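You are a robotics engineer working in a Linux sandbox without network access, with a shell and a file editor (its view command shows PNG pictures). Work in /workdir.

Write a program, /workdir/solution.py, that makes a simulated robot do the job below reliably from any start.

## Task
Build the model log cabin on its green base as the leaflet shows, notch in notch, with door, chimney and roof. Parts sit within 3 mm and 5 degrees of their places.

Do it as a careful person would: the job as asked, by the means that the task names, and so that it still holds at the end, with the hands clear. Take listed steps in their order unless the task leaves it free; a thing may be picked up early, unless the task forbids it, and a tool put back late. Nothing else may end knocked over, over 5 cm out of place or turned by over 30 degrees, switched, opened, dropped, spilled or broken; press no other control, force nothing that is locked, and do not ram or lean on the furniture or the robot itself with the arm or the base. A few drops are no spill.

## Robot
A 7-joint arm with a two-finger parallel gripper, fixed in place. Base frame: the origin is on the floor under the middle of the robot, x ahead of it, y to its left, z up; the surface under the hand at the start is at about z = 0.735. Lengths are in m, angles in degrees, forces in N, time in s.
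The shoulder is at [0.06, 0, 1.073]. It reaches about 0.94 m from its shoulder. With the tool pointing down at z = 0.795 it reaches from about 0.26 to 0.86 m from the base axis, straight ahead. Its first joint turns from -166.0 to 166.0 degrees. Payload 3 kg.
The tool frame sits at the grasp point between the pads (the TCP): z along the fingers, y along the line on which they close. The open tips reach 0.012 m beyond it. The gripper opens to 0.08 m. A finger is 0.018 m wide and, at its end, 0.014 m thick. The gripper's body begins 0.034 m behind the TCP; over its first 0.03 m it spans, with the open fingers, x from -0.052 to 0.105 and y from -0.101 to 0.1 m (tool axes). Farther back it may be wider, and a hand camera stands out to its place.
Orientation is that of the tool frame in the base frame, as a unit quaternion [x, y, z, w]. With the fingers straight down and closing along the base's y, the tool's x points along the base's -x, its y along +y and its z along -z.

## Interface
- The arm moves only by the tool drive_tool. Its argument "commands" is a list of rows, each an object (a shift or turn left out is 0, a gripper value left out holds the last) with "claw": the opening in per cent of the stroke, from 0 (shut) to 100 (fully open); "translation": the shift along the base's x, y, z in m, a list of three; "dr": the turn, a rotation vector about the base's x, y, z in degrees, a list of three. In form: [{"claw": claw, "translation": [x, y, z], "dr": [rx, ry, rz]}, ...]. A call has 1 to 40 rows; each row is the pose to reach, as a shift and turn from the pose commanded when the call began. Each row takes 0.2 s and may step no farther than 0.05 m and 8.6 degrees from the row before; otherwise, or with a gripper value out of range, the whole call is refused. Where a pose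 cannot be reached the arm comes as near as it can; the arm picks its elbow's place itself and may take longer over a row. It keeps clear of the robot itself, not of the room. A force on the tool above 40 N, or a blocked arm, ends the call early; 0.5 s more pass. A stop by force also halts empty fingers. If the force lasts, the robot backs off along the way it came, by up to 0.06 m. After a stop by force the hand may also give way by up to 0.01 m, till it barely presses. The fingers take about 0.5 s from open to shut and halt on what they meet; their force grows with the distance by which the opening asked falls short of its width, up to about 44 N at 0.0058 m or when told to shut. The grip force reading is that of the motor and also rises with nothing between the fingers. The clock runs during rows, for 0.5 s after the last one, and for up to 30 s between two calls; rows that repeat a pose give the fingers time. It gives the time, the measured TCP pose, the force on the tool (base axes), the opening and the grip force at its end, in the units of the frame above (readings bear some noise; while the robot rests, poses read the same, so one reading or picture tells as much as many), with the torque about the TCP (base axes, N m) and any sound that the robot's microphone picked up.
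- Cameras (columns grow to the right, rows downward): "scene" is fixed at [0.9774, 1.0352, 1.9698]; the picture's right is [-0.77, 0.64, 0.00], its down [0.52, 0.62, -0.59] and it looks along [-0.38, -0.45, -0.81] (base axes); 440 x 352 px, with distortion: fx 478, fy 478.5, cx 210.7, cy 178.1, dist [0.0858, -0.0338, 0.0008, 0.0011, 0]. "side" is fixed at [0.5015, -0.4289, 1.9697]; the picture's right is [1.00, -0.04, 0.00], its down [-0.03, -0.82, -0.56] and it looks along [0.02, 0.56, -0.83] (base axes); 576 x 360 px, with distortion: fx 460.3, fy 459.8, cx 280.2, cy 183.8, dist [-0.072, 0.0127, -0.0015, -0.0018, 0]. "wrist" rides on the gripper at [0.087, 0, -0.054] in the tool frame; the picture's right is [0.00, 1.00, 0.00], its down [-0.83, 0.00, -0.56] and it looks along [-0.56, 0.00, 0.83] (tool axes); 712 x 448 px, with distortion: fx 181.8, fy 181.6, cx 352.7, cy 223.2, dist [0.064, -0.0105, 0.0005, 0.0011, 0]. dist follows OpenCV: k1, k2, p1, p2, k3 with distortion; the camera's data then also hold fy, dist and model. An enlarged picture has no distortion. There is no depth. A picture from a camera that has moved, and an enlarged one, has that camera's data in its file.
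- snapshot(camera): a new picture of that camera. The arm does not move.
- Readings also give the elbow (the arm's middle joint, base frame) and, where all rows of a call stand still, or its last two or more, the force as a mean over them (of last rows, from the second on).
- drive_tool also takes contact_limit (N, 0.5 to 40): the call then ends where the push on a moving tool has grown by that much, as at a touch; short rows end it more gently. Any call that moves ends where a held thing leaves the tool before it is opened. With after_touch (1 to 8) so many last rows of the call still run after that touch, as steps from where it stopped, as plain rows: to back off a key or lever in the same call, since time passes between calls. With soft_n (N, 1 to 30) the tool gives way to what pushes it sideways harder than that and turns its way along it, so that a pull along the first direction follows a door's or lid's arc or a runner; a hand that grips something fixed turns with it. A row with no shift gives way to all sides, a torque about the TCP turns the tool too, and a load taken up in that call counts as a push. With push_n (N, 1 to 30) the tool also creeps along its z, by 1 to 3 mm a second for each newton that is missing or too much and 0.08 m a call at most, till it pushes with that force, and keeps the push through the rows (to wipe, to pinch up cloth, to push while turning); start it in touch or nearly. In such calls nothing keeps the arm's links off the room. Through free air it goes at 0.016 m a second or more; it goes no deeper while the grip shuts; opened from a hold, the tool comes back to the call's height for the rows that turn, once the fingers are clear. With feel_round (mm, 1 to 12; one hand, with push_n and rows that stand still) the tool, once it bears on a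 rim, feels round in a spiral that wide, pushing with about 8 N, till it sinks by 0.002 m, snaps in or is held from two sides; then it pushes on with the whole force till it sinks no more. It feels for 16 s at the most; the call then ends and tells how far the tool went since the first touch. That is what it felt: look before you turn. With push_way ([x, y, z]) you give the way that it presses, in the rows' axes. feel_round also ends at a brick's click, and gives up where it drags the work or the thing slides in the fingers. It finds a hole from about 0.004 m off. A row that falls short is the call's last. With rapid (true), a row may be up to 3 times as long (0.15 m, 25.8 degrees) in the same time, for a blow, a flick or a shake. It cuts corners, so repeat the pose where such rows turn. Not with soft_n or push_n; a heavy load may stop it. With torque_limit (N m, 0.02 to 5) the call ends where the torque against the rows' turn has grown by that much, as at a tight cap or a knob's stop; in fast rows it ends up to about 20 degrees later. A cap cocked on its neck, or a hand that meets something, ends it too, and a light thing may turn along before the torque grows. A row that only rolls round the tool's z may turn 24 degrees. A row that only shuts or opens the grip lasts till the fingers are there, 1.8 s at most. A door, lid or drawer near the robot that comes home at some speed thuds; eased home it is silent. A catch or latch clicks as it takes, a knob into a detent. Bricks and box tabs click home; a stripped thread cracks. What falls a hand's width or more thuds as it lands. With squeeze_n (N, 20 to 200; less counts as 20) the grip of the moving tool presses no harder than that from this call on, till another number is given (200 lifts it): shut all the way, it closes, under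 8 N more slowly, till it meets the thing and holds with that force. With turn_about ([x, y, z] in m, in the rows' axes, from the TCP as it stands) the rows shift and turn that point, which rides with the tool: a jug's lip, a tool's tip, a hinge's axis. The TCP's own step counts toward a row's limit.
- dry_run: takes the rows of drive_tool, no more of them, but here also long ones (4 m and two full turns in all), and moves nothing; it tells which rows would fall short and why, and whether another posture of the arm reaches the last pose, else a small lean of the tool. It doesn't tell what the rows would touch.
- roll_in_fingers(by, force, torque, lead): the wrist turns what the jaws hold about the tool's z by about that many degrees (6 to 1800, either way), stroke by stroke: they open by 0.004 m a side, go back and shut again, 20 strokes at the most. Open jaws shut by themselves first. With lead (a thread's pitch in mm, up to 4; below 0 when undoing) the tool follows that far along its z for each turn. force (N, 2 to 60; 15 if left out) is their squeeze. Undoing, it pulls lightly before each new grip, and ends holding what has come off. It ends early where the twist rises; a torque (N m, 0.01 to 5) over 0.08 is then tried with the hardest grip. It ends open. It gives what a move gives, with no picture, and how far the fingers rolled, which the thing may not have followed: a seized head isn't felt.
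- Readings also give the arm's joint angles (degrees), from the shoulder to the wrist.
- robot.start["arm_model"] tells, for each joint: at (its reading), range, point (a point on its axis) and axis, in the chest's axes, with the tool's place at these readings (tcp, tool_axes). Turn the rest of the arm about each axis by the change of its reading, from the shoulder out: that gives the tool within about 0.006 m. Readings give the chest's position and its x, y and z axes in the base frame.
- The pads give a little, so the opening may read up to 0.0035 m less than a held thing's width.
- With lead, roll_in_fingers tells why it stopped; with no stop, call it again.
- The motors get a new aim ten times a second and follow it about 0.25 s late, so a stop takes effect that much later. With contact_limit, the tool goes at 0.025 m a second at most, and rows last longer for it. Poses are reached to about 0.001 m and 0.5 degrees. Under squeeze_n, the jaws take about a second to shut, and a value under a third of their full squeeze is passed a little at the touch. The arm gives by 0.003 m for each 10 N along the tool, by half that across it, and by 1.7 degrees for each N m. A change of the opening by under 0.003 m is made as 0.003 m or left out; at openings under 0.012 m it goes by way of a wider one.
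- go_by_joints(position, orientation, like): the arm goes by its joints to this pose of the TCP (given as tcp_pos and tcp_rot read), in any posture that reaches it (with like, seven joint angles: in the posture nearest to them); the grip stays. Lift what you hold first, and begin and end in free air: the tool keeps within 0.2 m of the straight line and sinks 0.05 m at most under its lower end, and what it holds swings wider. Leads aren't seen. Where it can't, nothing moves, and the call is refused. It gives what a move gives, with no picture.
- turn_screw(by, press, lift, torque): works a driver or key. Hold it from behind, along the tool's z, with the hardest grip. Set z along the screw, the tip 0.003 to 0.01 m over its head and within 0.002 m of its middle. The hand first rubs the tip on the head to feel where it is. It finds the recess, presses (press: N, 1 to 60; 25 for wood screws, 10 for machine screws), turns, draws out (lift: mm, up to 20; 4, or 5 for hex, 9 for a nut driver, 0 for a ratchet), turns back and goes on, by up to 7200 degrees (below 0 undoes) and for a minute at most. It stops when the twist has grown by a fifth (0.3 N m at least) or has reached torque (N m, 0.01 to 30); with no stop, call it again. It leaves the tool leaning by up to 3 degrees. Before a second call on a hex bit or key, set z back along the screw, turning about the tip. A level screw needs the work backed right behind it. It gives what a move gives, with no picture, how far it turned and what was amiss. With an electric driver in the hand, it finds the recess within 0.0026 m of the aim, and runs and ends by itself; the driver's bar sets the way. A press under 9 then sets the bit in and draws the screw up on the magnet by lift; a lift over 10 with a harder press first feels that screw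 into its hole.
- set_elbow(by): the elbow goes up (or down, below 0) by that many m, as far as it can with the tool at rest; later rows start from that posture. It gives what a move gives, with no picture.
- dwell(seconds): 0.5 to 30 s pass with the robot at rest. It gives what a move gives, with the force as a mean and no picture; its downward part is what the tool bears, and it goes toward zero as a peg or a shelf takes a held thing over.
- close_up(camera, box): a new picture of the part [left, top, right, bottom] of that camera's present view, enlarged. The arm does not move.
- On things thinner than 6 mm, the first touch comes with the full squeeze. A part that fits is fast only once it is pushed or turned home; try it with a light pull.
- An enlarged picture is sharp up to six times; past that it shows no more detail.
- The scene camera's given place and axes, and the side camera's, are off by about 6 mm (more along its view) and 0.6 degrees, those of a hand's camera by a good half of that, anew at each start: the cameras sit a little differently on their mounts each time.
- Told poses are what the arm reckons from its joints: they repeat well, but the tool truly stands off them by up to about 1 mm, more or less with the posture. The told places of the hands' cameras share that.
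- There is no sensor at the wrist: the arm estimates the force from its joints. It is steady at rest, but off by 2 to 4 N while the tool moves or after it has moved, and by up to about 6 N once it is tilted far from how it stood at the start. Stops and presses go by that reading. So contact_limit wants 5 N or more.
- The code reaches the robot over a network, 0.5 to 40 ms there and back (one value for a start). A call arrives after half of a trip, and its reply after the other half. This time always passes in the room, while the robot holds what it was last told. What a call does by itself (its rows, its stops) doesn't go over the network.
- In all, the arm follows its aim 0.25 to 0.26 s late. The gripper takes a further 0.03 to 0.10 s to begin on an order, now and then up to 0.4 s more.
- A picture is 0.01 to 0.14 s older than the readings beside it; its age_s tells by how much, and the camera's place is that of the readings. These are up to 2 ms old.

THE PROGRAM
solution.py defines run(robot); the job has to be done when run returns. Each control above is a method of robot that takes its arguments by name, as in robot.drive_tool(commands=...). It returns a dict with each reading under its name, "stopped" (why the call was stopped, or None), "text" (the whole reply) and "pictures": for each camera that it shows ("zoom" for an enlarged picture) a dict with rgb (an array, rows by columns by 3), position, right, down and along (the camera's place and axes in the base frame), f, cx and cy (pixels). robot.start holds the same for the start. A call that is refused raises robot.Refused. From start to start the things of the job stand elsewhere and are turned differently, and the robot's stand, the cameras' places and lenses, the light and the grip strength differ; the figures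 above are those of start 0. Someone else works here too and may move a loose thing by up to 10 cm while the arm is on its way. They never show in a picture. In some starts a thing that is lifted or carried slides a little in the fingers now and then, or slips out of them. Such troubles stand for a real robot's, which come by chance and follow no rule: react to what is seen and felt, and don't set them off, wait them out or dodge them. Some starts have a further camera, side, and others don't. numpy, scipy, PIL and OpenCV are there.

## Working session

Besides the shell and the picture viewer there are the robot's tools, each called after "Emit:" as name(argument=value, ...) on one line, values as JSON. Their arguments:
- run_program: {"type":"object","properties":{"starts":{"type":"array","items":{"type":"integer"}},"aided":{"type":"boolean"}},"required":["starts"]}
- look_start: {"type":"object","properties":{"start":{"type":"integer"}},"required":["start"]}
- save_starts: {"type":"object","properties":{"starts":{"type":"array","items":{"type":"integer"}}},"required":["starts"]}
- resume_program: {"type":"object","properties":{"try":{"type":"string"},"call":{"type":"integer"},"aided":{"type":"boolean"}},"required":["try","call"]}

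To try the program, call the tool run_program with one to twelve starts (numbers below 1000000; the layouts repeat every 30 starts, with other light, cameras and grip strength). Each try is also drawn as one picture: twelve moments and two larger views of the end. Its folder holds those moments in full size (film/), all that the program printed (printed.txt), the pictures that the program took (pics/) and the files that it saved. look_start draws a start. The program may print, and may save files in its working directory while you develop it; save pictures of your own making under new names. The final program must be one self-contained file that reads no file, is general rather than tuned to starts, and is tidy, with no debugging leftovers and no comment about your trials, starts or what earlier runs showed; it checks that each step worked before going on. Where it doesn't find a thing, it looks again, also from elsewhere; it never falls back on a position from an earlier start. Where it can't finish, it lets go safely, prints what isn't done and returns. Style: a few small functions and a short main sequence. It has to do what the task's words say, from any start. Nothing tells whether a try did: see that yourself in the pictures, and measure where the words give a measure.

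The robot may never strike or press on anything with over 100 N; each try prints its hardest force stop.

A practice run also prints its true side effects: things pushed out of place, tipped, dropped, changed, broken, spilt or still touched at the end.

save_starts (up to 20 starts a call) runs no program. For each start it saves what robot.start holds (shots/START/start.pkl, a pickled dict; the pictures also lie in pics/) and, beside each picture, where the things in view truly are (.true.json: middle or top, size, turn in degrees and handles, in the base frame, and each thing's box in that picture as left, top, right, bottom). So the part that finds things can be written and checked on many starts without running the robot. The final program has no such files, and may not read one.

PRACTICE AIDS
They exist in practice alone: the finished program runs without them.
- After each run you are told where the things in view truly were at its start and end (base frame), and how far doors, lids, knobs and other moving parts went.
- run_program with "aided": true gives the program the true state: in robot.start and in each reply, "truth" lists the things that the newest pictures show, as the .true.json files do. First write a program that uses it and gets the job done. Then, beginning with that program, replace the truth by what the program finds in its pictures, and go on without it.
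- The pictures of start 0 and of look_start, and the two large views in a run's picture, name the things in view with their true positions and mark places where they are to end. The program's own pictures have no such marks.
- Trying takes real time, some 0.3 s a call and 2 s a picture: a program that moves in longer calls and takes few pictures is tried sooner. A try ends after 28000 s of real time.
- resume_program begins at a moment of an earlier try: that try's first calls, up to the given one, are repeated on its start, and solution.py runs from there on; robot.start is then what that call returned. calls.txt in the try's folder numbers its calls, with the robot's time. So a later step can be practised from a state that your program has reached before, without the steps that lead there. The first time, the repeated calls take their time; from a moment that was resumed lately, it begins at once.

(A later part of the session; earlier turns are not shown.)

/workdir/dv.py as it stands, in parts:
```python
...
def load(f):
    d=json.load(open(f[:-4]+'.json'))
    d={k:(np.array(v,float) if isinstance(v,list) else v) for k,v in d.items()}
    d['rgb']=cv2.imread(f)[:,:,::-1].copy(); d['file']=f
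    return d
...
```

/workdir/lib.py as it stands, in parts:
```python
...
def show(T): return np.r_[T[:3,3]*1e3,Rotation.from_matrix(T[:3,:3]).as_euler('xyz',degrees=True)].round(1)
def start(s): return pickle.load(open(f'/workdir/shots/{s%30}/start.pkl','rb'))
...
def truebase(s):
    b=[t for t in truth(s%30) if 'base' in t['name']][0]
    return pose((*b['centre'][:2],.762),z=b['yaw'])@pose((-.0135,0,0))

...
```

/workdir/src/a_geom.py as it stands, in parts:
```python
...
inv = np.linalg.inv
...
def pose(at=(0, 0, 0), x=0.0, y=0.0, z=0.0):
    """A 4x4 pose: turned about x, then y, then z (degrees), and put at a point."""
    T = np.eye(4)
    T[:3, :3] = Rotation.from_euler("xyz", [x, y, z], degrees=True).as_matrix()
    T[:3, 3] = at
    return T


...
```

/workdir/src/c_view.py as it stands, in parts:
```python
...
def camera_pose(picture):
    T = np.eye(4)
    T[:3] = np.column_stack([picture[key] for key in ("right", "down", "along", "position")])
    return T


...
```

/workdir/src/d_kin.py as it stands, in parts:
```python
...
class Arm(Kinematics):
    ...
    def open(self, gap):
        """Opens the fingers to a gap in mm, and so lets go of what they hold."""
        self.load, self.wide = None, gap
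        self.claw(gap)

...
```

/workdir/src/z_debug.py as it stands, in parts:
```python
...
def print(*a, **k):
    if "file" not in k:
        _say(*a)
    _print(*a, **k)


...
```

View /workdir/runs/073_start277/film.png

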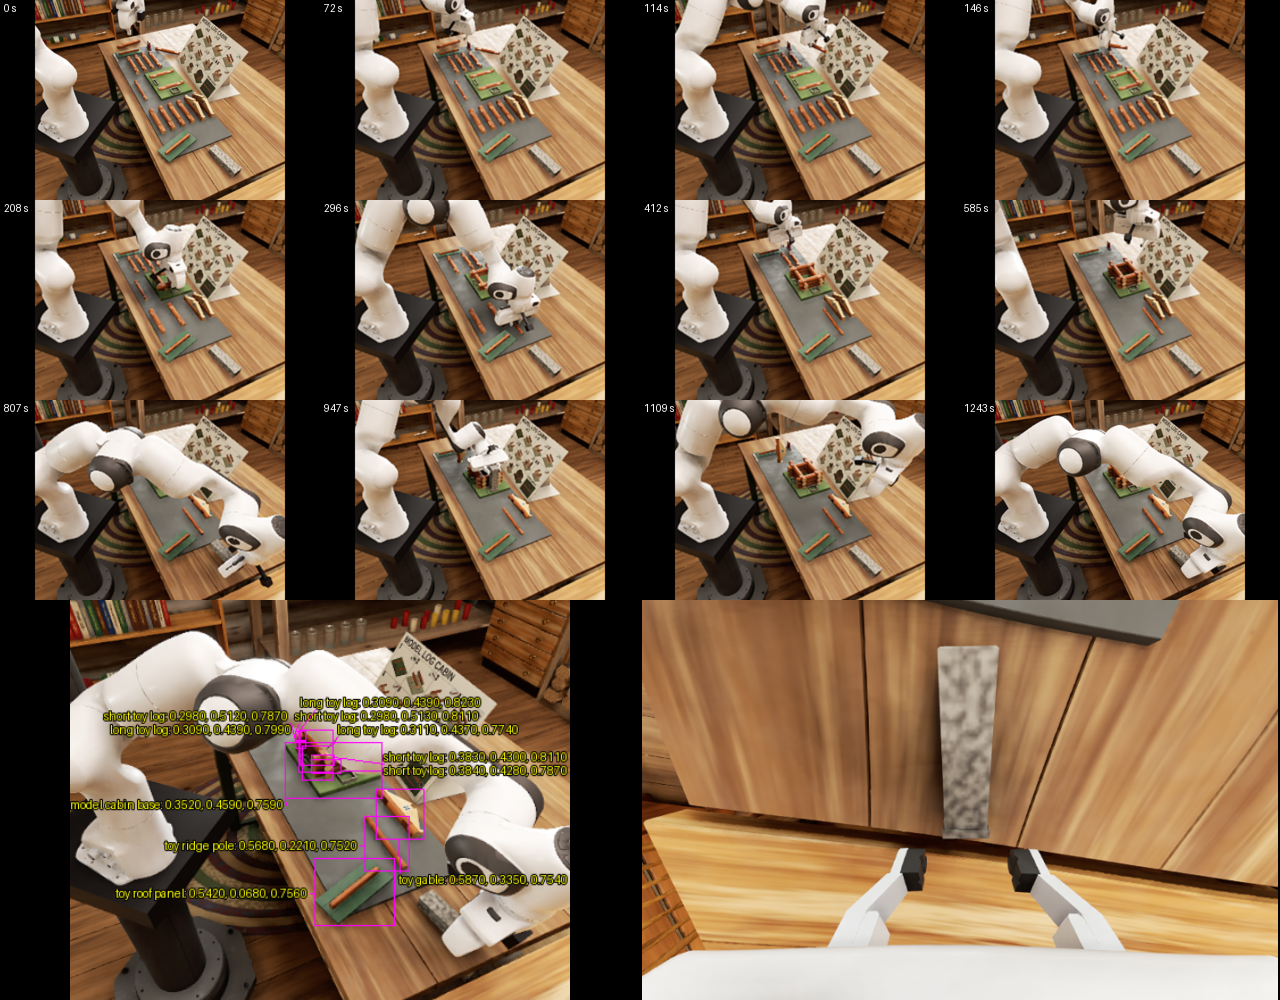

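```bash
cd /workdir; export OMP_NUM_THREADS=1 OPENBLAS_NUM_THREADS=1; cat tmp/m.py; python tmp/m.py 073; wc -l runs/073_start277/calls.txt; awk '{print substr($0,1,110)}' runs/073_start277/calls.txt | sed -n 175,330p; ls runs/073_start277/pics | wc -l; cat t106.py
```

```text
import glob,sys
from PIL import Image, ImageDraw
run=sys.argv[1]
ds=sorted(glob.glob(f'runs/{run}_start*'))
W=Image.new('RGB',(4*440,3*352))
for i,d in enumerate(ds):
    f=sorted(glob.glob(d+'/pics/*.png'))[-1]
    im=Image.open(f).convert('RGB'); im.thumbnail((440,352))
    ImageDraw.Draw(im).text((4,4),d[-3:],fill=(255,255,0))
    W.paste(im,((i%4)*440,(i//4)*352))
W.save('tmp/ends.png')
W=Image.new('RGB',(4*440,3*352))
for i,d in enumerate(ds):
    f=sorted(glob.glob(d+'/film/*.png'))[-1]
    im=Image.open(f).convert('RGB'); print(im.size,end=' ')
    w,h=im.size
    im=im.crop((w*0.2,h*0.15,w*0.75,h*0.7)).resize((440,352),Image.LANCZOS)
    ImageDraw.Draw(im).text((4,4),d[-3:],fill=(255,255,0))
    W.paste(im,((i%4)*440,(i//4)*352))
W.save('tmp/ends2.png')
(640, 400) (640, 400) (640, 400) (640, 400) (640, 400) (640, 400) (640, 400) (640, 400) (640, 400) (640, 400) (640, 400) (640, 400) 678 runs/073_start277/calls.txt
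175 305.6 s drive_tool
176 307.3 s drive_tool
177 309.0 s drive_tool
178 309.9 s drive_tool
179 311.2 s drive_tool
180 311.2 s close_up
181 312.6 s drive_tool
182 313.5 s drive_tool
183 315.6 s go_by_joints
184 316.9 s go_by_joints
185 319.0 s go_by_joints
186 319.9 s drive_tool
187 319.9 s close_up
188 321.2 s drive_tool
189 323.3 s drive_tool
190 324.2 s drive_tool
191 326.6 s drive_tool
192 326.6 s close_up
193 327.7 s drive_tool
194 332.8 s drive_tool
195 332.8 s close_up
196 334.1 s drive_tool
197 335.6 s drive_tool
198 336.9 s drive_tool
199 337.8 s drive_tool
200 339.1 s drive_tool
201 339.1 s close_up
202 340.6 s drive_tool
203 342.6 s go_by_joints
204 343.9 s go_by_joints
205 345.8 s drive_tool
206 345.8 s close_up
207 347.1 s drive_tool
208 347.1 s close_up
209 347.5 s close_up
210 348.5 s drive_tool
211 350.6 s drive_tool
212 351.7 s drive_tool
213 353.2 s drive_tool
214 353.2 s close_up
215 358.8 s drive_tool
216 359.9 s drive_tool
217 360.9 s drive_tool
218 363.1 s go_by_joints
219 364.1 s drive_tool
220 364.1 s close_up
221 365.7 s drive_tool
222 367.1 s drive_tool
223 368.4 s drive_tool
224 369.4 s drive_tool
225 370.6 s drive_tool
226 370.7 s close_up
227 372.6 s drive_tool
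228 374.9 s go_by_joints
229 377.1 s go_by_joints
230 378.2 s drive_tool
231 378.2 s close_up
232 378.6 s close_up
233 379.6 s drive_tool
234 381.7 s drive_tool
235 382.8 s drive_tool
236 385.8 s drive_tool
237 385.8 s close_up
238 391.4 s drive_tool
239 392.7 s drive_tool
240 396.5 s drive_tool
241 400.4 s drive_tool
242 401.3 s drive_tool
243 401.3 s close_up
244 403.0 s drive_tool
245 404.4 s drive_tool
246 405.8 s drive_tool
247 406.7 s drive_tool
248 407.8 s drive_tool
249 407.8 s close_up
250 409.8 s drive_tool
251 412.1 s go_by_joints
252 413.2 s drive_tool
253 413.2 s close_up
254 413.7 s close_up
255 414.6 s drive_tool
256 416.7 s drive_tool
257 417.9 s drive_tool
258 419.4 s drive_tool
259 419.4 s close_up
260 420.7 s drive_tool
261 425.8 s drive_tool
262 425.8 s close_up
263 427.4 s drive_tool
264 428.9 s drive_tool
265 430.2 s drive_tool
266 431.1 s drive_tool
267 432.2 s drive_tool
268 432.2 s close_up
269 433.8 s drive_tool
270 435.3 s go_by_joints
271 436.6 s drive_tool
272 436.6 s close_up
273 437.1 s close_up
274 438.1 s drive_tool
275 440.1 s drive_tool
276 441.2 s drive_tool
277 443.8 s drive_tool
278 443.8 s close_up
279 445.1 s drive_tool
280 450.3 s drive_tool
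281 450.3 s close_up
282 452.1 s drive_tool
283 453.5 s drive_tool
284 454.8 s drive_tool
285 455.8 s drive_tool
286 457.1 s drive_tool
287 457.1 s close_up
288 458.8 s drive_tool
289 461.0 s go_by_joints
290 462.5 s go_by_joints
291 464.7 s go_by_joints
292 466.8 s drive_tool
293 466.8 s close_up
294 467.0 s close_up
295 468.0 s drive_tool
296 470.1 s drive_tool
297 471.0 s drive_tool
298 472.7 s drive_tool
299 472.7 s close_up
300 475.9 s drive_tool
301 480.9 s drive_tool
302 485.8 s drive_tool
303 486.9 s drive_tool
304 487.8 s drive_tool
305 488.7 s drive_tool
306 489.8 s drive_tool
307 490.8 s drive_tool
308 491.9 s drive_tool
309 491.9 s close_up
310 494.9 s drive_tool
311 496.0 s drive_tool
312 501.0 s drive_tool
313 506.0 s drive_tool
314 507.5 s drive_tool
315 509.6 s drive_tool
316 510.4 s drive_tool
317 511.6 s drive_tool
318 513.1 s drive_tool
319 517.3 s go_by_joints
320 517.3 s close_up
321 542.2 s go_by_joints
322 543.5 s go_by_joints
323 544.9 s go_by_joints
324 546.1 s go_by_joints
325 546.1 s close_up
326 546.2 s close_up
327 547.6 s go_by_joints
328 549.8 s go_by_joints
329 551.3 s go_by_joints
330 551.3 s close_up
316
from lib import *
run='070_start260'
calls=[l.split() for l in open(f'runs/{run}/calls.txt') if l.strip()]
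cu=[(int(c[0]),float(c[1])) for c in calls if c[-1]=='close_up']
fs=sorted(glob.glob(f'/workdir/runs/{run}/pics/*zoom.png'),key=lambda p:(len(p),p))
print(len(cu),len(fs))
st=start(20); T=pose(st['tcp_pos']); T[:3,:3]=Rotation.from_quat(st['tcp_rot']).as_matrix(); eye=inv(T)@camera_pose(st['pictures']['wrist'])
for i,(c,f) in enumerate(zip(cu,fs)):
    if 280<c[1]<640:
        p=load(f); tool=camera_pose(p)@inv(eye)
        print(i,c,show(inv(truebase(20))@tool))
```

View /workdir/tmp/ends2.png

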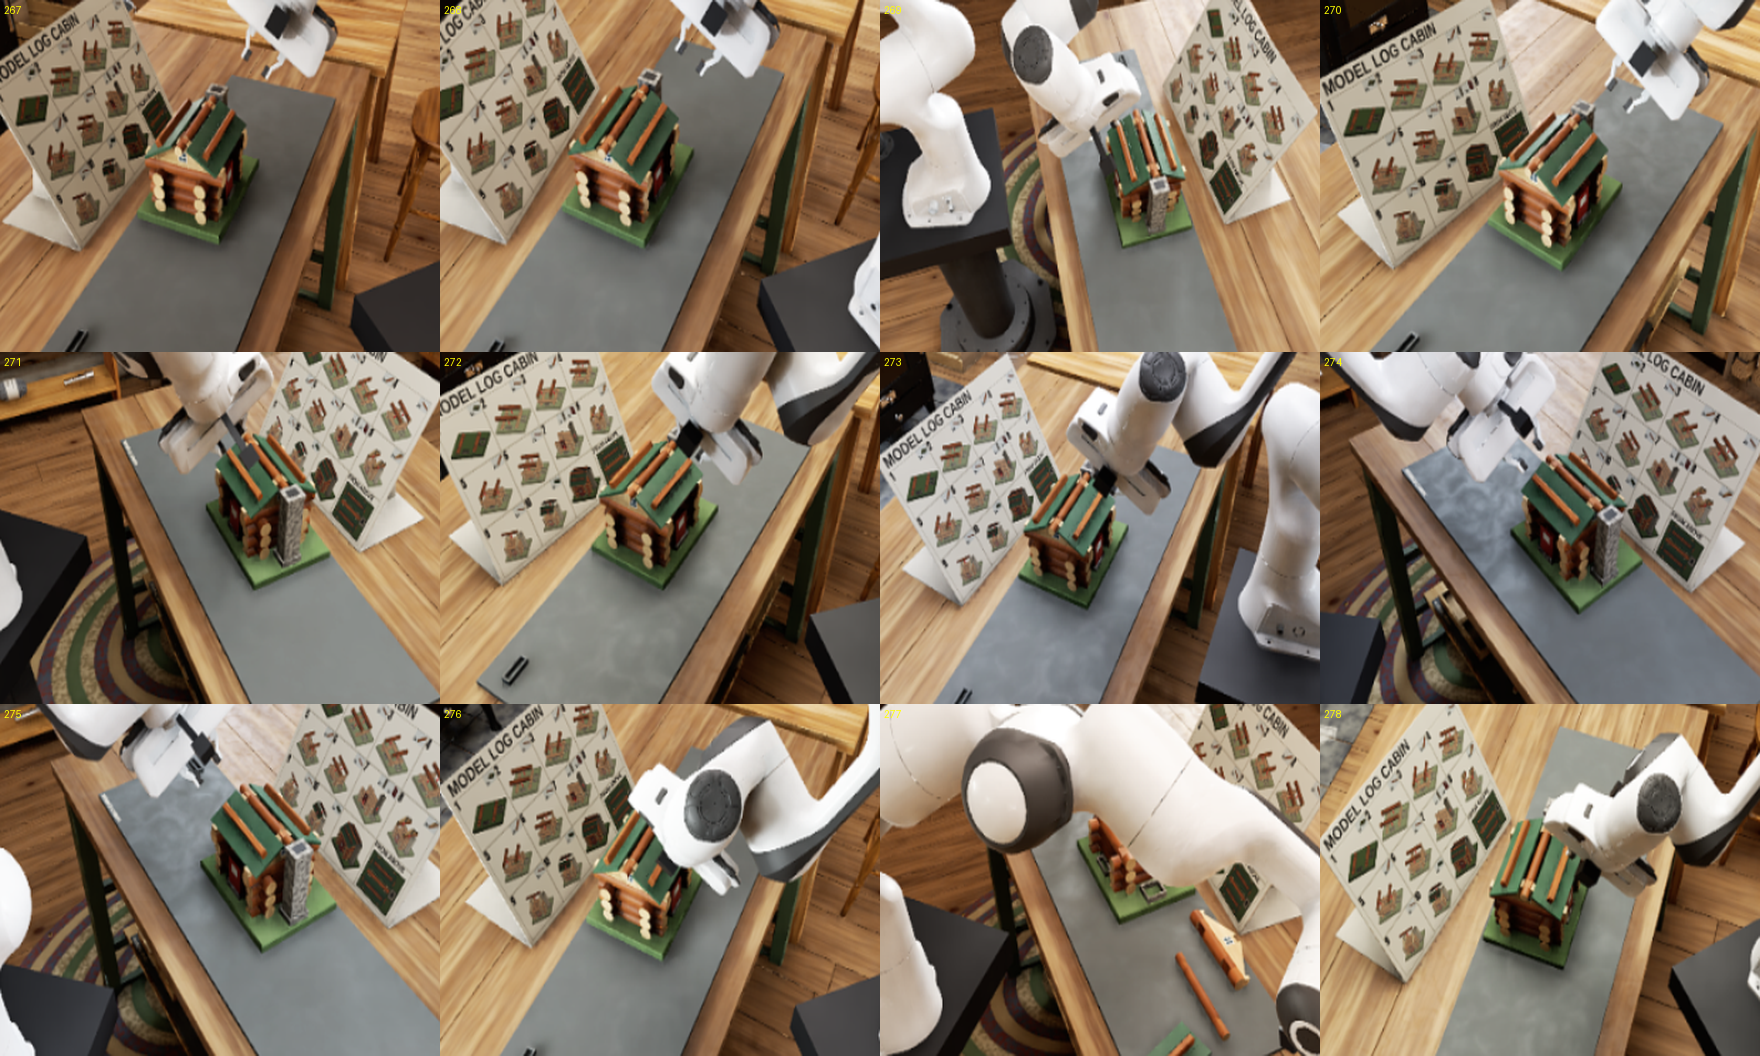

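```bash
cd /workdir; awk '{printf "%s:%s:%s ", $1,$2,substr($4,1,2)}' runs/073_start277/calls.txt | cut -c3700-6200; echo; wc -l src/*; cat src/g_job.py
```

```text
 297:471.0:dr 298:472.7:dr 299:472.7:cl 300:475.9:dr 301:480.9:dr 302:485.8:dr 303:486.9:dr 304:487.8:dr 305:488.7:dr 306:489.8:dr 307:490.8:dr 308:491.9:dr 309:491.9:cl 310:494.9:dr 311:496.0:dr 312:501.0:dr 313:506.0:dr 314:507.5:dr 315:509.6:dr 316:510.4:dr 317:511.6:dr 318:513.1:dr 319:517.3:go 320:517.3:cl 321:542.2:go 322:543.5:go 323:544.9:go 324:546.1:go 325:546.1:cl 326:546.2:cl 327:547.6:go 328:549.8:go 329:551.3:go 330:551.3:cl 331:551.4:cl 332:553.4:go 333:554.5:go 334:554.5:cl 335:554.6:cl 336:584.6:go 337:586.2:go 338:586.2:cl 339:591.3:go 340:592.5:go 341:593.6:go 342:595.3:dr 343:595.3:cl 344:599.9:go 345:602.0:go 346:602.0:cl 347:606.2:go 348:606.2:cl 349:609.8:go 350:609.8:cl 351:618.5:go 352:618.5:cl 353:628.5:go 354:628.5:cl 355:635.0:go 356:636.3:dr 357:636.3:cl 358:638.5:dr 359:639.8:dr 360:640.9:dr 361:643.8:go 362:643.8:cl 363:649.9:go 364:650.8:dr 365:650.8:cl 366:655.0:go 367:655.0:cl 368:658.5:go 369:658.5:cl 370:662.8:go 371:662.8:cl 372:667.2:dr 373:668.6:go 374:669.9:go 375:669.9:cl 376:677.0:dr 377:679.1:go 378:680.4:go 379:682.7:dr 380:682.7:cl 381:683.7:dr 382:685.9:dr 383:686.8:dr 384:688.6:dr 385:688.6:cl 386:691.2:dr 387:696.0:dr 388:700.7:dr 389:701.7:dr 390:704.2:go 391:705.5:dr 392:705.5:cl 393:706.5:dr 394:708.0:dr 395:709.3:dr 396:710.2:dr 397:711.5:dr 398:711.5:cl 399:713.1:dr 400:718.8:go 401:718.8:cl 402:718.8:cl 403:721.0:go 404:723.2:go 405:725.2:go 406:725.2:cl 407:725.3:cl 408:726.5:go 409:728.5:go 410:728.5:cl 411:728.5:cl 412:756.3:dr 413:759.0:go 414:761.7:go 415:764.3:go 416:765.8:dr 417:765.8:cl 418:766.9:dr 419:769.0:dr 420:769.9:dr 421:771.9:dr 422:771.9:cl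 423:774.1:dr 424:778.6:dr 425:782.5:dr 426:786.1:dr 427:787.0:dr 428:787.0:cl 429:788.2:dr 430:788.2:cl 431:789.4:dr 432:790.9:dr 433:791.8:dr 434:792.7:dr 435:793.8:dr 436:797.4:dr 437:801.2:dr 438:805.7:dr 439:807.4:dr 440:810.1:dr 441:811.0:dr 442:812.3:dr 443:814.1:dr 444:818.2:go 445:818.2:cl 446:824.1:go 447:825.5:go 448:827.5:go 449:827.5:cl 450:830.9:go 451:833.0:go 452:835.1:go 453:836.6:dr 454:836.6:cl 455:837.9:go 456:838.8:dr 457:838.8:cl 458:840.0:dr 459:842.0:dr 460:843.5:dr 461:845.2:dr 462:845.2:cl 463:847.4:dr 464:852.2:dr 465:856.0:dr 466:859.7:dr 467:860.6:dr 468:860.6:cl 469:861.8:dr 470:861.8:cl 471:863.0:dr 472:864.4:dr 473:865.4:dr 474:866.3:dr 475:867.4:dr 476:868.3:dr 477:869.2:dr 478:869.2:cl 479:870.4:dr 480:871.9:dr 481:872.8:dr 482:873.7:dr 483:874.8:dr 484:878.4:dr 485:882.2:dr 486:886.9:dr 487:888.4:dr 488:891.3:dr 489:

  204 src/a_geom.py
  134 src/b_kit.py
  255 src/c_view.py
  161 src/d_kin.py
  234 src/e_site.py
  289 src/f_plan.py
  483 src/g_job.py
  157 src/z_debug.py
 1917 total


# ---------------------------------------------------------------- Finding the things

def yaw_of(T):
    return np.degrees(np.arctan2(T[1, 0], T[0, 0]))


def patch(middle, half, top=27):
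    """The corners of the space over a patch of the table, given by its frame and its sizes in mm."""
    return apply(middle, block((-half[0], half[0]), (-half[1], half[1]), (0, top)))


def base_candidates(view, ground, half):
    found = search(view, ground, half, [(BASE, [pose(z=yaw) for yaw in range(0, 360, 3)], 3)])
    return [T for _, _, T in found]


def find_base(arm):
    """Finds the base in the scene camera, or else in a sweep of the hand, and checks it from above."""
    level = pose((0, 0, SURFACE - TABLE * MM))
    arm.move(pose((0, 0, max(0, level[2, 3] + HIGH - arm.T[2, 3]))) @ arm.T)
    height, width = arm.robot.start["pictures"]["scene"]["rgb"].shape[:2]
    scene = View(arm.robot.close_up(camera="scene", box=[0, 0, width - 1, height - 1])["pictures"]["zoom"])
    places = [T @ shift(y=-90) @ CROSSWISE for T in base_candidates(scene, level @ shift(x=400), (0.5, 0.8))]
    for place in places + [level @ pose(z=heading) @ shift(x=450) for heading in (45, 0, -45, 90, -90)]:
        with contextlib.suppress(Trouble):
            overlook(arm, Site(level), place[:3, 3], HIGH, yaw_of(place))
            view = arm.look(patch(place @ shift(x=90, z=TABLE), (250, 300)))
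            guesses = base_candidates(view, place @ shift(x=90), (0.22, 0.25))
            score, base = match(BASE, guesses or [place], view, (), [6], (0.05, 0.05, 0.02, 1e-4, 1e-4, 0.5))
            if score > 0.3:
                return base
    raise Trouble("the base is not in sight")


def survey_views(arm, site, y=-90, turned=90):
    """Views of the whole table in patches, each with its frame and its half sizes."""
    views = []
    for x, wide in ((-340, 280), (350, 280), (0, 170)):
        overlook(arm, site, (site.table @ shift(x, y, -TABLE))[:3, 3], HIGH, yaw_of(site.table) + turned)
        for row, half in ((-110, (wide, 145)), (120, (280, 150))):
            middle = site.table @ shift(x, row)
            views.append((arm.look(patch(middle, np.add(half, 25), 90 if x or row < 0 else 290)), middle, half))
    return views


def find_fixtures(site, views):
    """Finds the mat and the leaflet."""
    def best(shape, guesses, doubt, least, name):
        fits = [fit(shape, T, views, doubt * MM, [(BASE, site.base)], LEVEL) for T in guesses]
        score, T = max([(0, None), *[(likeness(shape, T, views), T) for T in fits]], key=lambda found: found[0])
        if score < least:
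            raise Trouble(f"the {name} is not in sight")
        return T

    around = [(0, 0)] if site.fixtures else itertools.product(range(-90, 91, 45), range(-100, 101, 25))
    mat = best(MAT, [site.table @ shift(12 + x, y - 49) for x, y in around], 14, 0.1, "mat")
    poses = [pose(z=yaw) for yaw in np.arange(-24, 25, 1.5)]
    found = search(views[-1], mat @ shift(-12, 219), (0.25, 0.12), [(LEAFLET, poses, 8)])
    site.fixtures = [(MAT, mat), (EASEL, best(LEAFLET, [T for _, _, T in found], 6, 0.3, "leaflet"))]


def white_balance(site, views):
    """The gains for red, green and blue that give the mat its usual grey."""
    points = apply(site.mat, np.random.default_rng(0).uniform((-0.43, -0.14, 0.009), (0.43, 0.14, 0.009), (600, 3)))
    colours = np.vstack([sample(view.raw, view.project(points)[0][None])[0, view.holds(points)] for view in views])
    gains = (1.03, 1, 0.84) / np.median(colours, axis=0)
    return gains / gains.min()


def base_view(arm, site, yaw):
    travel(arm, site, site.base @ shift(13, -30, 170) @ pose(y=180, z=yaw) @ shift(x=-30))
    return arm.look(apply(site.base, BASE.corners))


def gauge(arm, site, views):
    """Calibrates the hand camera, and these views of it, on the base."""
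    views = [*views, *[base_view(arm, site, yaw) for yaw in (0, 180, 90)]]
    arm.mount, site.base = calibrate(site.base, views)
    if min(likeness(BASE, site.base, [view]) for view in views[-5:]) < 0.35:
        raise Trouble("the base has not stayed in its place")


def level(arm, site):
    """Corrects the camera's place along the upright tool, and with it all heights, by how it sees the fingertips."""
    tips = fingertips(arm.gap)
    guesses = [arm.T @ shift(z=z) for z in range(-15, 16, 3)]
    view = arm.look(np.vstack([apply(T, tips.corners) for T in guesses]))
    view.screens.clear()
    score, seen = match(tips, guesses, view, (), [2], PLUMB)
    if score < 0.12:
        raise Trouble("the fingertips are not in sight")
    rise = pose((0, 0, (arm.T - seen)[2, 3]))
    arm.mount = inv(rise @ arm.eye) @ arm.eye @ arm.mount
    site.shift_all(rise)


def set_up(arm):
    """Finds the base, calibrates the hand camera on it and finds everything else."""
    arm.mount = np.eye(4)
    site = Site(find_base(arm))
    patches = survey_views(arm, site)
    views = [view for view, _, _ in patches]
    find_fixtures(site, views)
    arm.tint = white_balance(site, views)
    for view in views:
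        view.develop(arm.tint)
    gauge(arm, site, views)
    find_fixtures(site, views)
    for found in patches[:-1]:
        site.study(*found)
    confirm(arm, site)
    if site.missing():
        survey(arm, site, 1)
    level(arm, site)
    return site


def survey(arm, site, attempt):
    """Searches the whole table anew, at each attempt from elsewhere, and the cabin too if parts are still missing."""
    patches = survey_views(arm, site, *[(-90, 90), (-40, 0), (-40, 180)][attempt % 3])
    site.forget(lambda part: not site.on_base(part))
    for found in patches[:-1]:
        site.study(*found)
    confirm(arm, site)
    for x in (0, -280, 280):
        if site.missing():
            look_around(arm, site, (site.base @ shift(x))[:3, 3], 170, 90 * (attempt % 4))


def look_around(arm, site, point, half=150, turned=0):
    """Looks closely at the table round a point, and replaces what was known of the parts there."""
    heading = np.degrees(np.arctan2(*(point - arm.shoulder)[1::-1]))
    middle = pose((*point[:2], site.floor), z=yaw_of(site.base))
    overlook(arm, site, (middle @ shift(z=-TABLE))[:3, 3], 0.11 + half * MM, heading + turned)
    view = arm.look(patch(middle, (half + 70, half + 70), 70))
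    site.forget(lambda part: np.all(abs(apply(inv(middle) @ part[1], part[0].middle)[:2]) < (half - 10) * MM)
                and likeness(*part, [view], site.fixed) < 0.5)
    site.study(view, middle, (half, half))
    if half > 60:
        site.weed()
        site.rummage(view, middle, (half, half))


def confirm(arm, site):
    """Takes a closer look at the parts that were seen only poorly."""
    visited = []
    for _ in range(8):
        places = [part[1][:3, 3] for score, part in site.sightings if score < 0.52 and site.holds(part)]
        places = [place for place in places if all(norm(place - other) > 0.04 for other in visited)]
        if not places:
            break
        visited.append(places[0])
        site.forget(lambda part: norm(part[1][:3, 3] - places[0]) < 0.02)
        with contextlib.suppress(Trouble):
            look_around(arm, site, places[0], 60)
    site.weed()


# ---------------------------------------------------------------- Building

def sight(arm, site, part):
    """Measures a loose part from where the hand is. Gives the part."""
    shape, T = part
    view = arm.look(apply(T, shape.corners))
    score, seen = measure(shape, alike(shape, T), view, site.things(part))
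    site.forget(lambda other: other is part)
    if score < 0.4 or not site.plausible(shape, seen):
        raise Trouble(f"the {NAMES[shape]} is not where it was")
    return site.note(score + 0.3, shape, seen)


def measure_load(arm, view):
    """Measures how the part lies in the fingers, between which it may have turned. A panel's shaded side shows little paint."""
    shape, held = arm.load
    score, T = measure(shape, [arm.T @ held], view, ())
    if score < 0.45:
        turned = measure(shape, [arm.T @ pose(y=angle) @ held for angle in sorted(range(-45, 46, 3), key=abs)], view, ())
        score, T = turned if turned[0] > score + 0.08 else (score, T)
    if score < (0.15 if shape is PANEL else 0.35):
        raise Trouble(f"the {NAMES[shape]} does not show in the fingers")
    arm.load = shape, inv(arm.T) @ T


def measure_cabin(site, view, parts):
    """Measures where the cabin stands, in a view that these parts hide some of. Where it should show well
    and does not, it is sought round about. Parts that have left their seats count as not built."""
    shape = cabin(site.built)
    score, base = match(shape, [site.base], view, parts, [2], STEADY)
    if score < 0.33 and len(view.visible(shape, base, parts)) > 400:
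        found = search(view, site.base, (0.12, 0.12), [(shape, [pose(z=yaw) for yaw in range(-30, 31, 2)], 4)])
        score, base = match(shape, [site.base, *[T for _, _, T in found]], view, parts, (2, 6), STEADY)
        if score < 0.25:
            raise Trouble("the cabin does not show where it stood")
    site.base = base
    seated = site.seated
    gone = [step for step, part in zip(site.built, seated)
            if site.vanished(part, view, [(BASE, base), *seated, *site.loose, *parts])]
    if gone:
        site.built = tuple(step for step in site.built if step not in gone)
        raise Trouble(f"the {NAMES[STEPS[gone[0]][0]]} has left its seat", base[:3, 3])


def check_neighbours(arm, site, part):
    """Makes sure that the parts round one that is to be taken still lie where they were."""
    others = site.neighbours(part, 0.07)
    if others:
        view = arm.look(np.vstack([apply(T, shape.corners) for shape, T in others]))
        for shape, T in [other for other in others if site.vanished(other, view, site.things())]:
            raise Trouble(f"a {NAMES[shape]} has moved", T[:3, 3])


def lift(arm, site):
    """Lifts the part in the hand, after drawing it low toward the mat's middle line, where it cannot roll or topple off."""
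    def way(across, inward):
        over = pose(site.mat[:3, :2] @ (across, -np.sign(y) * inward)) @ arm.T
        return [shift(z=skim) @ arm.T, shift(z=skim) @ over, shift(z=LIFT) @ over]

    def rows(poses):
        return [T for leg in itertools.pairwise(poses) for T in straight(*leg, 0.012)]

    def free(poses):
        return all(has_room(arm, site, T, 4 * MM) for T in rows(poses)) and all(
            handy(joints := arm.solve(T), T) and arm_clear(arm, site, joints, site.things()) for T in poses[1:])

    shape, T = arm.load[0], arm.T @ arm.load[1]
    x, y = site.spot((shape, T)) if shape is not PANEL and not site.on_base((shape, T)) else (0, 0)
    skim = max(16 if shape is DOOR else 9, 16 - (apply(T, shape.corners)[:, 2].min() - site.floor) / MM)
    shifts = [(across, inward) for across in np.arange(-4, 5) * 0.04 for inward in np.arange(abs(y) - 0.03, 0.005, -0.015)
              if abs(across) < 3 * inward and abs(x + across) <= max(abs(x), 0.36)]
    ways = (way(*by) for by in sorted(shifts, key=lambda by: abs(by[0]) / 4 - by[1]))
    if stopped := arm.drive(rows([arm.T, *next(filter(free, ways), [shift(z=LIFT) @ arm.T])])):
        raise Trouble(stopped)


def turn_first(arm, site, tool):
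    """Turns a log on the spot if that leaves it crosswise, in which way it cannot roll to the table's edge."""
    turned = pose((arm.T - tool)[:3, 3]) @ tool
    if arm.load[0] in LOGS and abs((inv(site.mat) @ turned @ arm.load[1])[1, 0]) > 0.7:
        joints = arm.solve(turned)
        if handy(joints, turned) and crossing(arm, site, arm.joints, joints, 10 * MM):
            travel(arm, site, turned)


def draw_in(arm, site, part):
    """Draws a log that is jammed in the fingers toward the robot, as far as there is room, for a better grip."""
    def free(by):
        return part[0] in LOGS and clear([*hand_at(by @ arm.T, arm.wide), (part[0], by @ part[1])], site.things(), 0, MM)

    inward = unit((arm.shoulder - arm.T[:3, 3]) * [1, 1, 0])
    ways = [[pose(apply(pose(z=aside), inward) * 0.008 * k + (0, 0, 3 * MM)) for k in range(1, 8)] for aside in (0, 40, -40, 80, -80)]
    if way := max((list(itertools.takewhile(free, way)) for way in ways), key=len):
        arm.drive([by @ arm.T for by in way])


def take(arm, site, plan, seat):
    """Picks up a part, after a look at it from just above. Leaves it where it turns out to be seated or not grippable."""
    shape = plan.part[0]
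    for slack in (5, 5, 8, 14):
        arm.open(plan.gap)
        travel(arm, site, plan.tool @ shift(z=-HOVER))
        part = sight(arm, site, plan.part)
        tool = part[1] @ inv(plan.part[1]) @ plan.tool
        if seat is not None and site.fills(part, seat):
            return
        if near(tool, plan.tool, 8, slack) and opening(arm, site, tool, [plan.gap], site.things(part), [part], plan.margin - MM / 2):
            break
        if not (plan := choose_part(arm, site, [part], seat)):
            site.setbacks += 1
            return
    else:
        raise Trouble(f"the {NAMES[shape]} does not stay put")
    if not site.setbacks:
        check_neighbours(arm, site, part)
    arm.move(tool @ shift(z=-35))
    arm.move(tool, contact_limit=10)
    site.forget(lambda other: other is part)
    site.origin = tool
    if not arm.grip(shape, inv(plan.grip), plan.width):
        draw_in(arm, site, part)
        raise Trouble(f"the fingers caught the {NAMES[shape]} askew")
    lift(arm, site)
    measure_load(arm, arm.look(apply(arm.T @ arm.load[1], shape.corners)))


def line_up(arm, site, seat):
    """Brings the part in the hand just over the best pose for it, by sight of the part and the cabin.
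    Gives that pose in the cabin's frame, and the gap with which to let go."""
    shape, gap = arm.load[0], None
    for _ in range(5):
        if not gap:
            goal = inv(site.base) @ choose_goal(arm, site, seat)
            turn_first(arm, site, site.base @ goal @ inv(arm.load[1]))
        travel(arm, site, shift(z=25) @ site.base @ goal @ inv(arm.load[1]))
        view = arm.look(np.vstack([apply(arm.T @ arm.load[1], shape.corners), apply(site.base, BASE.corners)]))
        if site.on_base((shape, site.base @ goal)):
            measure_cabin(site, view, [(shape, arm.T @ arm.load[1])])
        measure_load(arm, view)
        above, gap = shift(z=25) @ site.base @ goal @ inv(arm.load[1]), release_gap(arm, site, site.base @ goal)
        if gap and near(arm.T, above, 3, 5 if shape in LOGS else 2):
            arm.move(above)
            return goal, gap
    raise Trouble(f"the {NAMES[shape]} does not hold still in the fingers")


def lower(arm, tool):
    """Lowers the part in the hand by feel. Where it catches on the edge of a notch, it is tried a little to either side.
    The ridge pole is always worked to and fro, since it can hang up at one end without being felt."""
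    def height():
        return (arm.T - tool)[2, 3] / MM

    def tap(step):
        up, over = shift(z=max(height(), 0) + 1.3), pose((tool @ held)[:3, 0] * step * MM) @ arm.T
        arm.drive([up @ arm.T, up @ arm.T, up @ over, up @ over, over])

    shape, held = arm.load
    if not all(arm.reach(shift(z=6) @ tool, contact_limit=7) for _ in range(2)):
        arm.reach(shift(z=0.5) @ tool, stride=0.002, contact_limit=6)
    if height() < 5 and (height() > 1.5 or shape is RIDGE):
        for _ in range(2):
            arm.reach(shift(z=6) @ tool)
        arm.reach(tool, stride=0.002)
        for step in itertools.takewhile(lambda _: height() > 1.2, (0.7, -1.4, 2.1, -2.8, 3.5, -4.2)):
            tap(step)
        for step in (0.7, -1.4, 2.1, -2.8, 1.4) if shape is RIDGE else ():
            tap(step)
    if height() > 3:
        raise Trouble(f"the {NAMES[shape]} does not go down")


def set_down(arm, site, seat):
    """Lowers the part in the hand into the seat, or else on to the mat, lets it go and looks where it lies."""
    shape, (goal, gap) = arm.load[0], line_up(arm, site, seat)
    lower(arm, site.base @ goal @ inv(arm.load[1]))
    arm.open(gap)
    site.parked += twins(shape, site.base @ goal)
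    arm.move(arm.T @ shift(z=-HOVER))
    if shape is PANEL and abs(goal[2, 0]) > 0.5:
        look_around(arm, site, (site.base @ goal)[:3, 3])
        return
    view = arm.look(np.vstack([apply(site.base @ goal, shape.corners), apply(site.base, BASE.corners)]))
    if site.on_base((shape, site.base @ goal)):
        measure_cabin(site, view, [(shape, site.base @ goal)])
    score, T = measure(shape, alike(shape, site.base @ goal), view, site.fixed)
    if score < 0.4:
        raise Trouble(f"the {NAMES[shape]} is not where it was let go")
    site.note(score + 0.3, shape, T)


def put_back(arm, site):
    """Lowers the part in the hand by feel to where it was taken from, and lets it go."""
    travel(arm, site, shift(z=LIFT) @ site.origin)
    arm.reach(site.origin, stride=0.004, contact_limit=6)
    arm.open(arm.wide)


def check_seat(arm, site):
    """Looks closely whether a missing part lies in the seat that is to be filled next."""
    shape, seat = STEPS[site.to_do[0]]
    if shape in site.missing():
        T = site.base @ seat
        overlook(arm, site, apply(T, shape.middle), 0.075, yaw_of(T))
        score, T = measure(shape, [T], arm.look(apply(T, shape.corners)), site.fixed)
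        if score > 0.4 and site.plausible(shape, T):
            site.note(score + 0.3, shape, T)


def recover(arm, site, place):
    """Backs off after a failed step, and at every other one puts the part back. With an empty hand it looks
    at the place or under the hand, and at the cabin."""
    arm.reach(arm.T)
    if arm.load:
        arm.reach(shift(z=LIFT if arm.T[2, 3] < site.floor + 0.25 else 0) @ arm.T)
        if site.setbacks % 2 == 0:
            put_back(arm, site)
    if not arm.load:
        point = arm.T[:3, 3] if place is None else place
        if arm.T[2, 3] < site.floor + 0.2:
            arm.open(arm.wide)
            arm.reach(arm.T @ shift(z=-HOVER))
        for half in (150, 80)[:1 + (place is not None)]:
            look_around(arm, site, point, half)
        confirm(arm, site)
        check_seat(arm, site)
        if site.missing():
            survey(arm, site, site.setbacks)
        overlook(arm, site, (site.base @ shift(y=-60))[:3, 3], 0.26, yaw_of(site.base) + 90)
        measure_cabin(site, arm.look(patch(site.base, (200, 160), 130)), site.loose)


def in_the_way(site, shape, seat):
    """The loose parts that lie on the base or that the cabin hems in once this seat is filled, and gables that have
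    toppled off the mat. The ridge pole needs room to be drawn on to the mat as well."""
    def hinders(part):
        y = site.spot(part)[1]
        drawn_in = part[0], pose(site.mat[:3, 1] * max(0, -0.11 - y) * (part[0] is RIDGE)) @ part[1]
        return site.on_base(part) and part[0] is not shape or hemmed_in(drawn_in, walls) or part[0] is GABLE and y > MAT.high[1]

    walls = [*site.seated, (shape, site.base @ seat)]
    return list(filter(hinders, site.loose))


def choose_move(arm, site, shape, seat, attempt):
    """The plan to take a part that is in the way, else one for the seat, else one that may hem that in."""
    wanted = site.parts(shape)
    first = in_the_way(site, shape, seat) if attempt < 3 else []
    last = [part for part in site.neighbours(wanted[0], 0.11) if part[0] is not shape] if site.setbacks else []
    for parts in [*[[part] for part in first], wanted, *[[part] for part in last]]:
        if plan := choose_part(arm, site, parts, seat if parts[0][0] is shape else None):
            return plan
    raise Trouble(f"no {NAMES[shape]} can be gripped", wanted[attempt % len(wanted)][1][:3, 3])


def advance(arm, site, shape, seat, attempt):
    """Makes one move toward filling a seat: clears a part out of the way, or brings one nearer to the seat."""
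    if not arm.load:
        if not site.parts(shape) or attempt % 5 == 4:
            survey(arm, site, attempt)
        if not site.parts(shape):
            raise Trouble(f"no {NAMES[shape]} is in sight")
        plan = choose_move(arm, site, shape, seat, attempt)
        take(arm, site, plan, seat if plan.part[0] is shape else None)
    if arm.load:
        set_down(arm, site, seat if arm.load[0] is shape else None)


def work(arm, site, shape, seat, attempt):
    """Makes a move toward filling a seat, and recovers from it if it goes wrong."""
    try:
        advance(arm, site, shape, seat, attempt)
    except Trouble as trouble:
        print(f"Trying again: {trouble}")
        site.setbacks += 1
        with contextlib.suppress(Trouble):
            recover(arm, site, trouble.place)


def build(arm, site):
    """Works at the leaflet's first open step till its part is seen in its seat, and so on to the last."""
    attempts = collections.Counter()
    while site.to_do:
        step = site.to_do[0]
        shape, seat = STEPS[step]
        if any(site.fills(part, seat) for part in site.parts(shape)):
            site.built, site.setbacks, site.parked = (*site.built, step), 0, []
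            site.forget(lambda part: site.fills(part, seat))
        elif attempts[step] < 14:
            work(arm, site, shape, seat, attempts[step])
            attempts[step] += 1
            site.setbacks = max(site.setbacks, attempts[step] - 4)
        else:
            raise Trouble(f"the {NAMES[shape]} could not be seated, so the steps from there on are left")


def withdraw(arm, site):
    """Puts back what the hand still holds and lifts the hand clear."""
    with contextlib.suppress(Trouble):
        if arm.load:
            put_back(arm, site)
    with contextlib.suppress(Trouble):
        arm.reach(arm.T @ shift(z=-HOVER))


def persist(action, *arguments):
    """Tries an action up to three times."""
    for _ in range(2):
        try:
            return action(*arguments)
        except Trouble as trouble:
            print(f"Trying again: {trouble}")
    return action(*arguments)


def run(robot):
    arm, site = Arm(robot), None
    try:
        site = persist(set_up, arm)
        build(arm, site)
    except Trouble as trouble:
        print(f"Not done: {trouble}")
    finally:
        withdraw(arm, site)
```

```bash
cd /workdir; export OMP_NUM_THREADS=1 OPENBLAS_NUM_THREADS=1; cat > t107.py <<'E'
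from lib import *
run='073_start277'
calls=[l.split() for l in open(f'runs/{run}/calls.txt') if l.strip()]
cu=[(int(c[0]),float(c[1])) for c in calls if c[-1]=='close_up']
fs=sorted(glob.glob(f'/workdir/runs/{run}/pics/*zoom.png'),key=lambda p:(len(p),p))
print(len(cu),len(fs))
st=start(7); T=pose(st['tcp_pos']); T[:3,:3]=Rotation.from_quat(st['tcp_rot']).as_matrix(); eye=inv(T)@camera_pose(st['pictures']['wrist'])
from PIL import Image, ImageDraw
sel=[]
for i,(c,f) in enumerate(zip(cu,fs)):
    if 430<c[1]<800:
        p=load(f); tool=camera_pose(p)@inv(eye)
        print(i,c,show(inv(truebase(7))@tool))
        if c[0] in (281,287,293,299,309,320,325,334,338,343,380,392): sel.append((c,f))
W=Image.new('RGB',(4*400,3*300))
for k,(c,f) in enumerate(sel):
    im=Image.open(f).convert('RGB'); im.thumbnail((400,300)); ImageDraw.Draw(im).text((4,4),str(c),fill=(255,255,0)); W.paste(im,((k%4)*400,(k//4)*300))
W.save('tmp/v277.png')
E
timeout 60 python t107.py
```

```text
155 155
67 (268, 432.2) [   0.6   44.7  126.4 -179.2    0.3   -0.4]
68 (272, 436.6) [-229.4   26.1   57.9 -175.7   -0.5    0.1]
69 (273, 437.1) [-229.5   26.1   58.1 -175.7   -0.5    0.1]
70 (278, 443.8) [-228.3  -19.    38.8  179.9    0.     0.1]
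71 (281, 450.3) [  -0.4  -43.7   91.5 -179.7   -0.2    0.2]
72 (287, 457.1) [ -0.4 -42.3 127.5 178.6  -0.2  -0.1]
73 (293, 466.8) [ 572.2   -6.1   48.8 -179.6   27.7   10.3]
74 (294, 467.0) [ 572.    -6.1   48.6 -179.6   27.8   10.3]
75 (299, 472.7) [ 545.3  -18.4   32.9 -179.9   29.1   10.1]
76 (309, 491.9) [107.7  -0.7  93.1 173.  -19.2   4.5]
77 (320, 517.3) [ 545.8   -9.6  260.6  179.8   -0.1 -129.6]
78 (325, 546.1) [-341.1  -40.5  371.6 -179.9   -0.1   -0.1]
79 (326, 546.2) [-341.8  -40.3  371.6 -180.    -0.1    0.1]
80 (330, 551.3) [349.3 -39.5 370.1 179.9  -0.   -0.1]
81 (331, 551.4) [349.1 -39.6 370.  179.9  -0.   -0.1]
82 (334, 554.5) [ -0.  -39.2 370.3 179.9  -0.   -0.2]
83 (335, 554.6) [  0.1 -39.2 370.3 179.9   0.   -0.2]
84 (338, 586.2) [175.1  -6.6 173.5 179.8  -0.  -96.7]
85 (343, 595.3) [-369.9    4.8  169.3  179.8    0.6  -48.3]
86 (346, 602.0) [ 82.3  -8.1 170.5 180.    0.2 -86.7]
87 (348, 606.2) [129.8 -63.5 170.9 179.9   0.4 -92.1]
88 (350, 609.8) [128.3  18.2 170.8 180.    0.1 -92. ]
89 (352, 618.5) [ -0.1   0.7 280.4 179.8  -0.1 101.6]
90 (354, 628.5) [  0.7 -59.6 260.8 179.9   0.  -90. ]
91 (357, 636.3) [123.9  15.7  83.4 170.6   0.4   0.9]
92 (362, 643.8) [124.   15.3 260.4 179.8   0.4 -91.3]
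93 (365, 650.8) [129.   85.7 170.3 179.9   0.2 -91.6]
94 (367, 655.0) [141.3 152.1 169.9 179.8  -0.1 -92.5]
95 (369, 658.5) [ 90.  147.6 170.4 179.9   0.1 -88.2]
96 (371, 662.8) [ 205.6  140.6  170.2 -179.9    0.1  -98. ]
97 (375, 669.9) [-20.3 -61.7 260.9 180.    0.1 -89.4]
98 (380, 682.7) [ 281.9   82.    81.  -179.5  -29.8  179.5]
99 (385, 688.6) [ 252.    71.3   68.5 -179.1  -30.   179.7]
100 (392, 705.5) [-241.8  -35.1   93.2 -179.8   60.6   60.6]
101 (398, 711.5) [-216.6   10.4   98.1 -179.7   60.7   61.2]
102 (401, 718.8) [-340.5  -40.1  370.9 -179.9    0.3 -120.1]
103 (402, 718.8) [-340.5  -40.1  370.9 -179.9    0.3 -120. ]
104 (406, 725.2) [348.8 -39.9 369.9 179.9   0.1 179.9]
105 (407, 725.3) [348.8 -39.9 369.9 179.9   0.1 179.9]
106 (410, 728.5) [  0.5 -39.6 370.1 179.7  -0.1 179.9]
107 (411, 728.5) [  0.5 -39.7 370.1 179.7  -0.1 179.9]
108 (417, 765.8) [595.2   2.9  55.2 177.2  13.    9.3]
109 (422, 771.9) [586.4 -10.6  34.5 180.   13.9  10.4]
110 (428, 787.0) [  82.3   -0.7  133.1 -179.9  -75.2    0.8]
111 (430, 788.2) [ 82.2  -0.9 132.6 178.7 -75.9  -2.5]
```

View /workdir/tmp/v277.png

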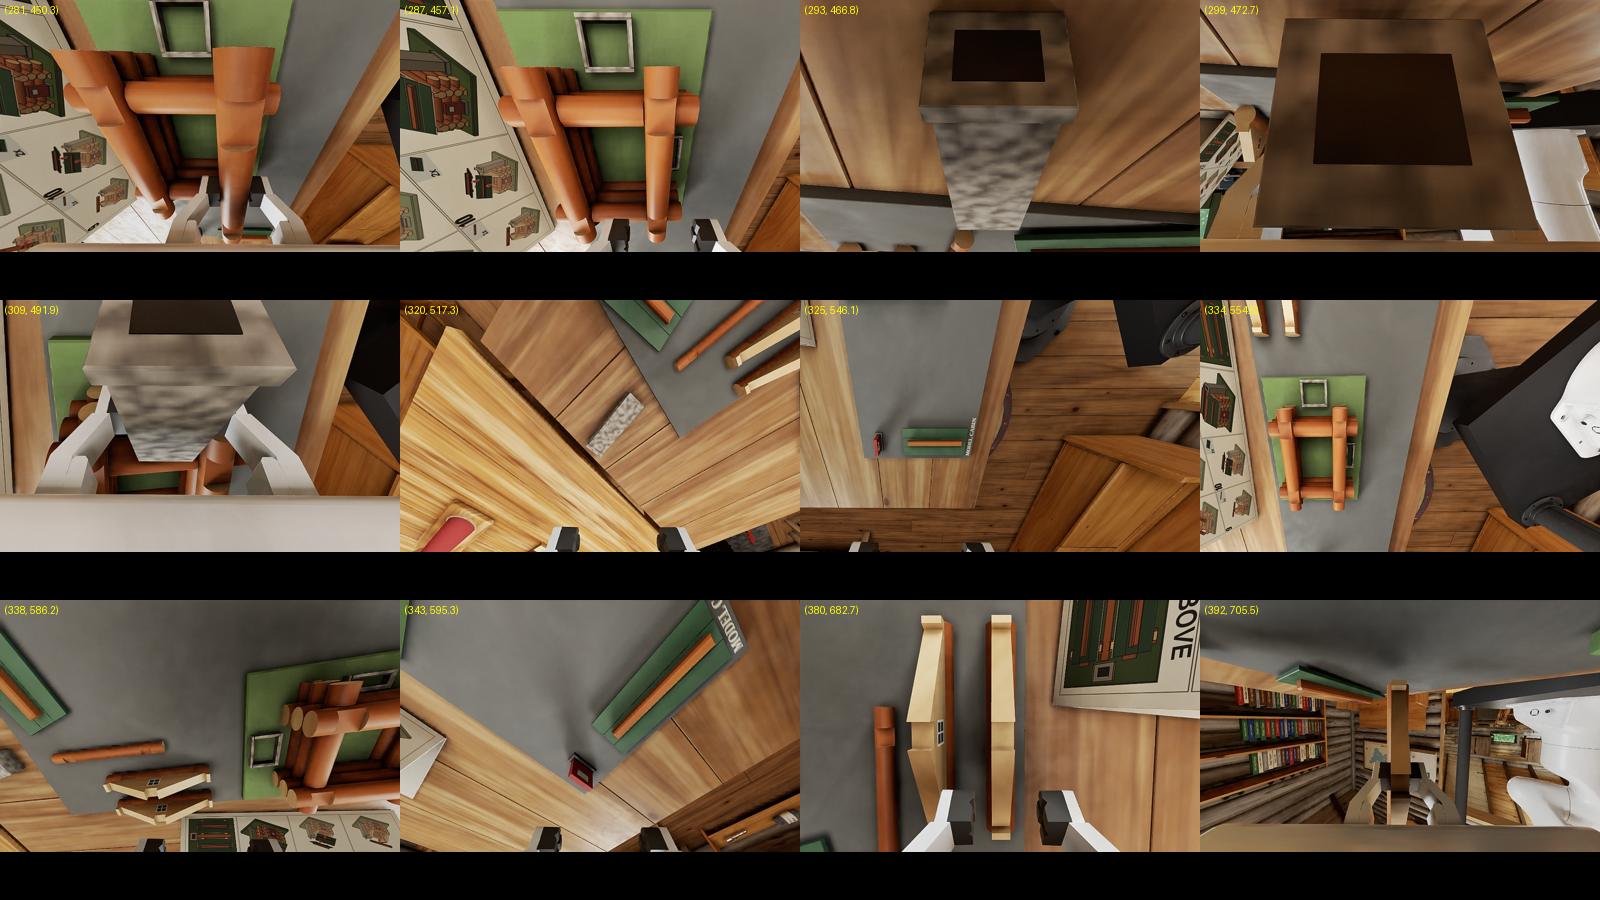

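```bash
cd /workdir; cp solution.py tmp/final_073.py; cat > solution.py <<'E'
def run(robot):
    print({k: robot.start[k] for k in ("t", "tcp_pos", "contact_force", "finger_gap", "stopped") if k in robot.start})
    print(robot.start["text"][:600])
    reply = robot.snapshot(camera="scene")
    print([thing for thing in reply["truth"] if "base" in str(thing)])
E
```

```text
(no output)
```

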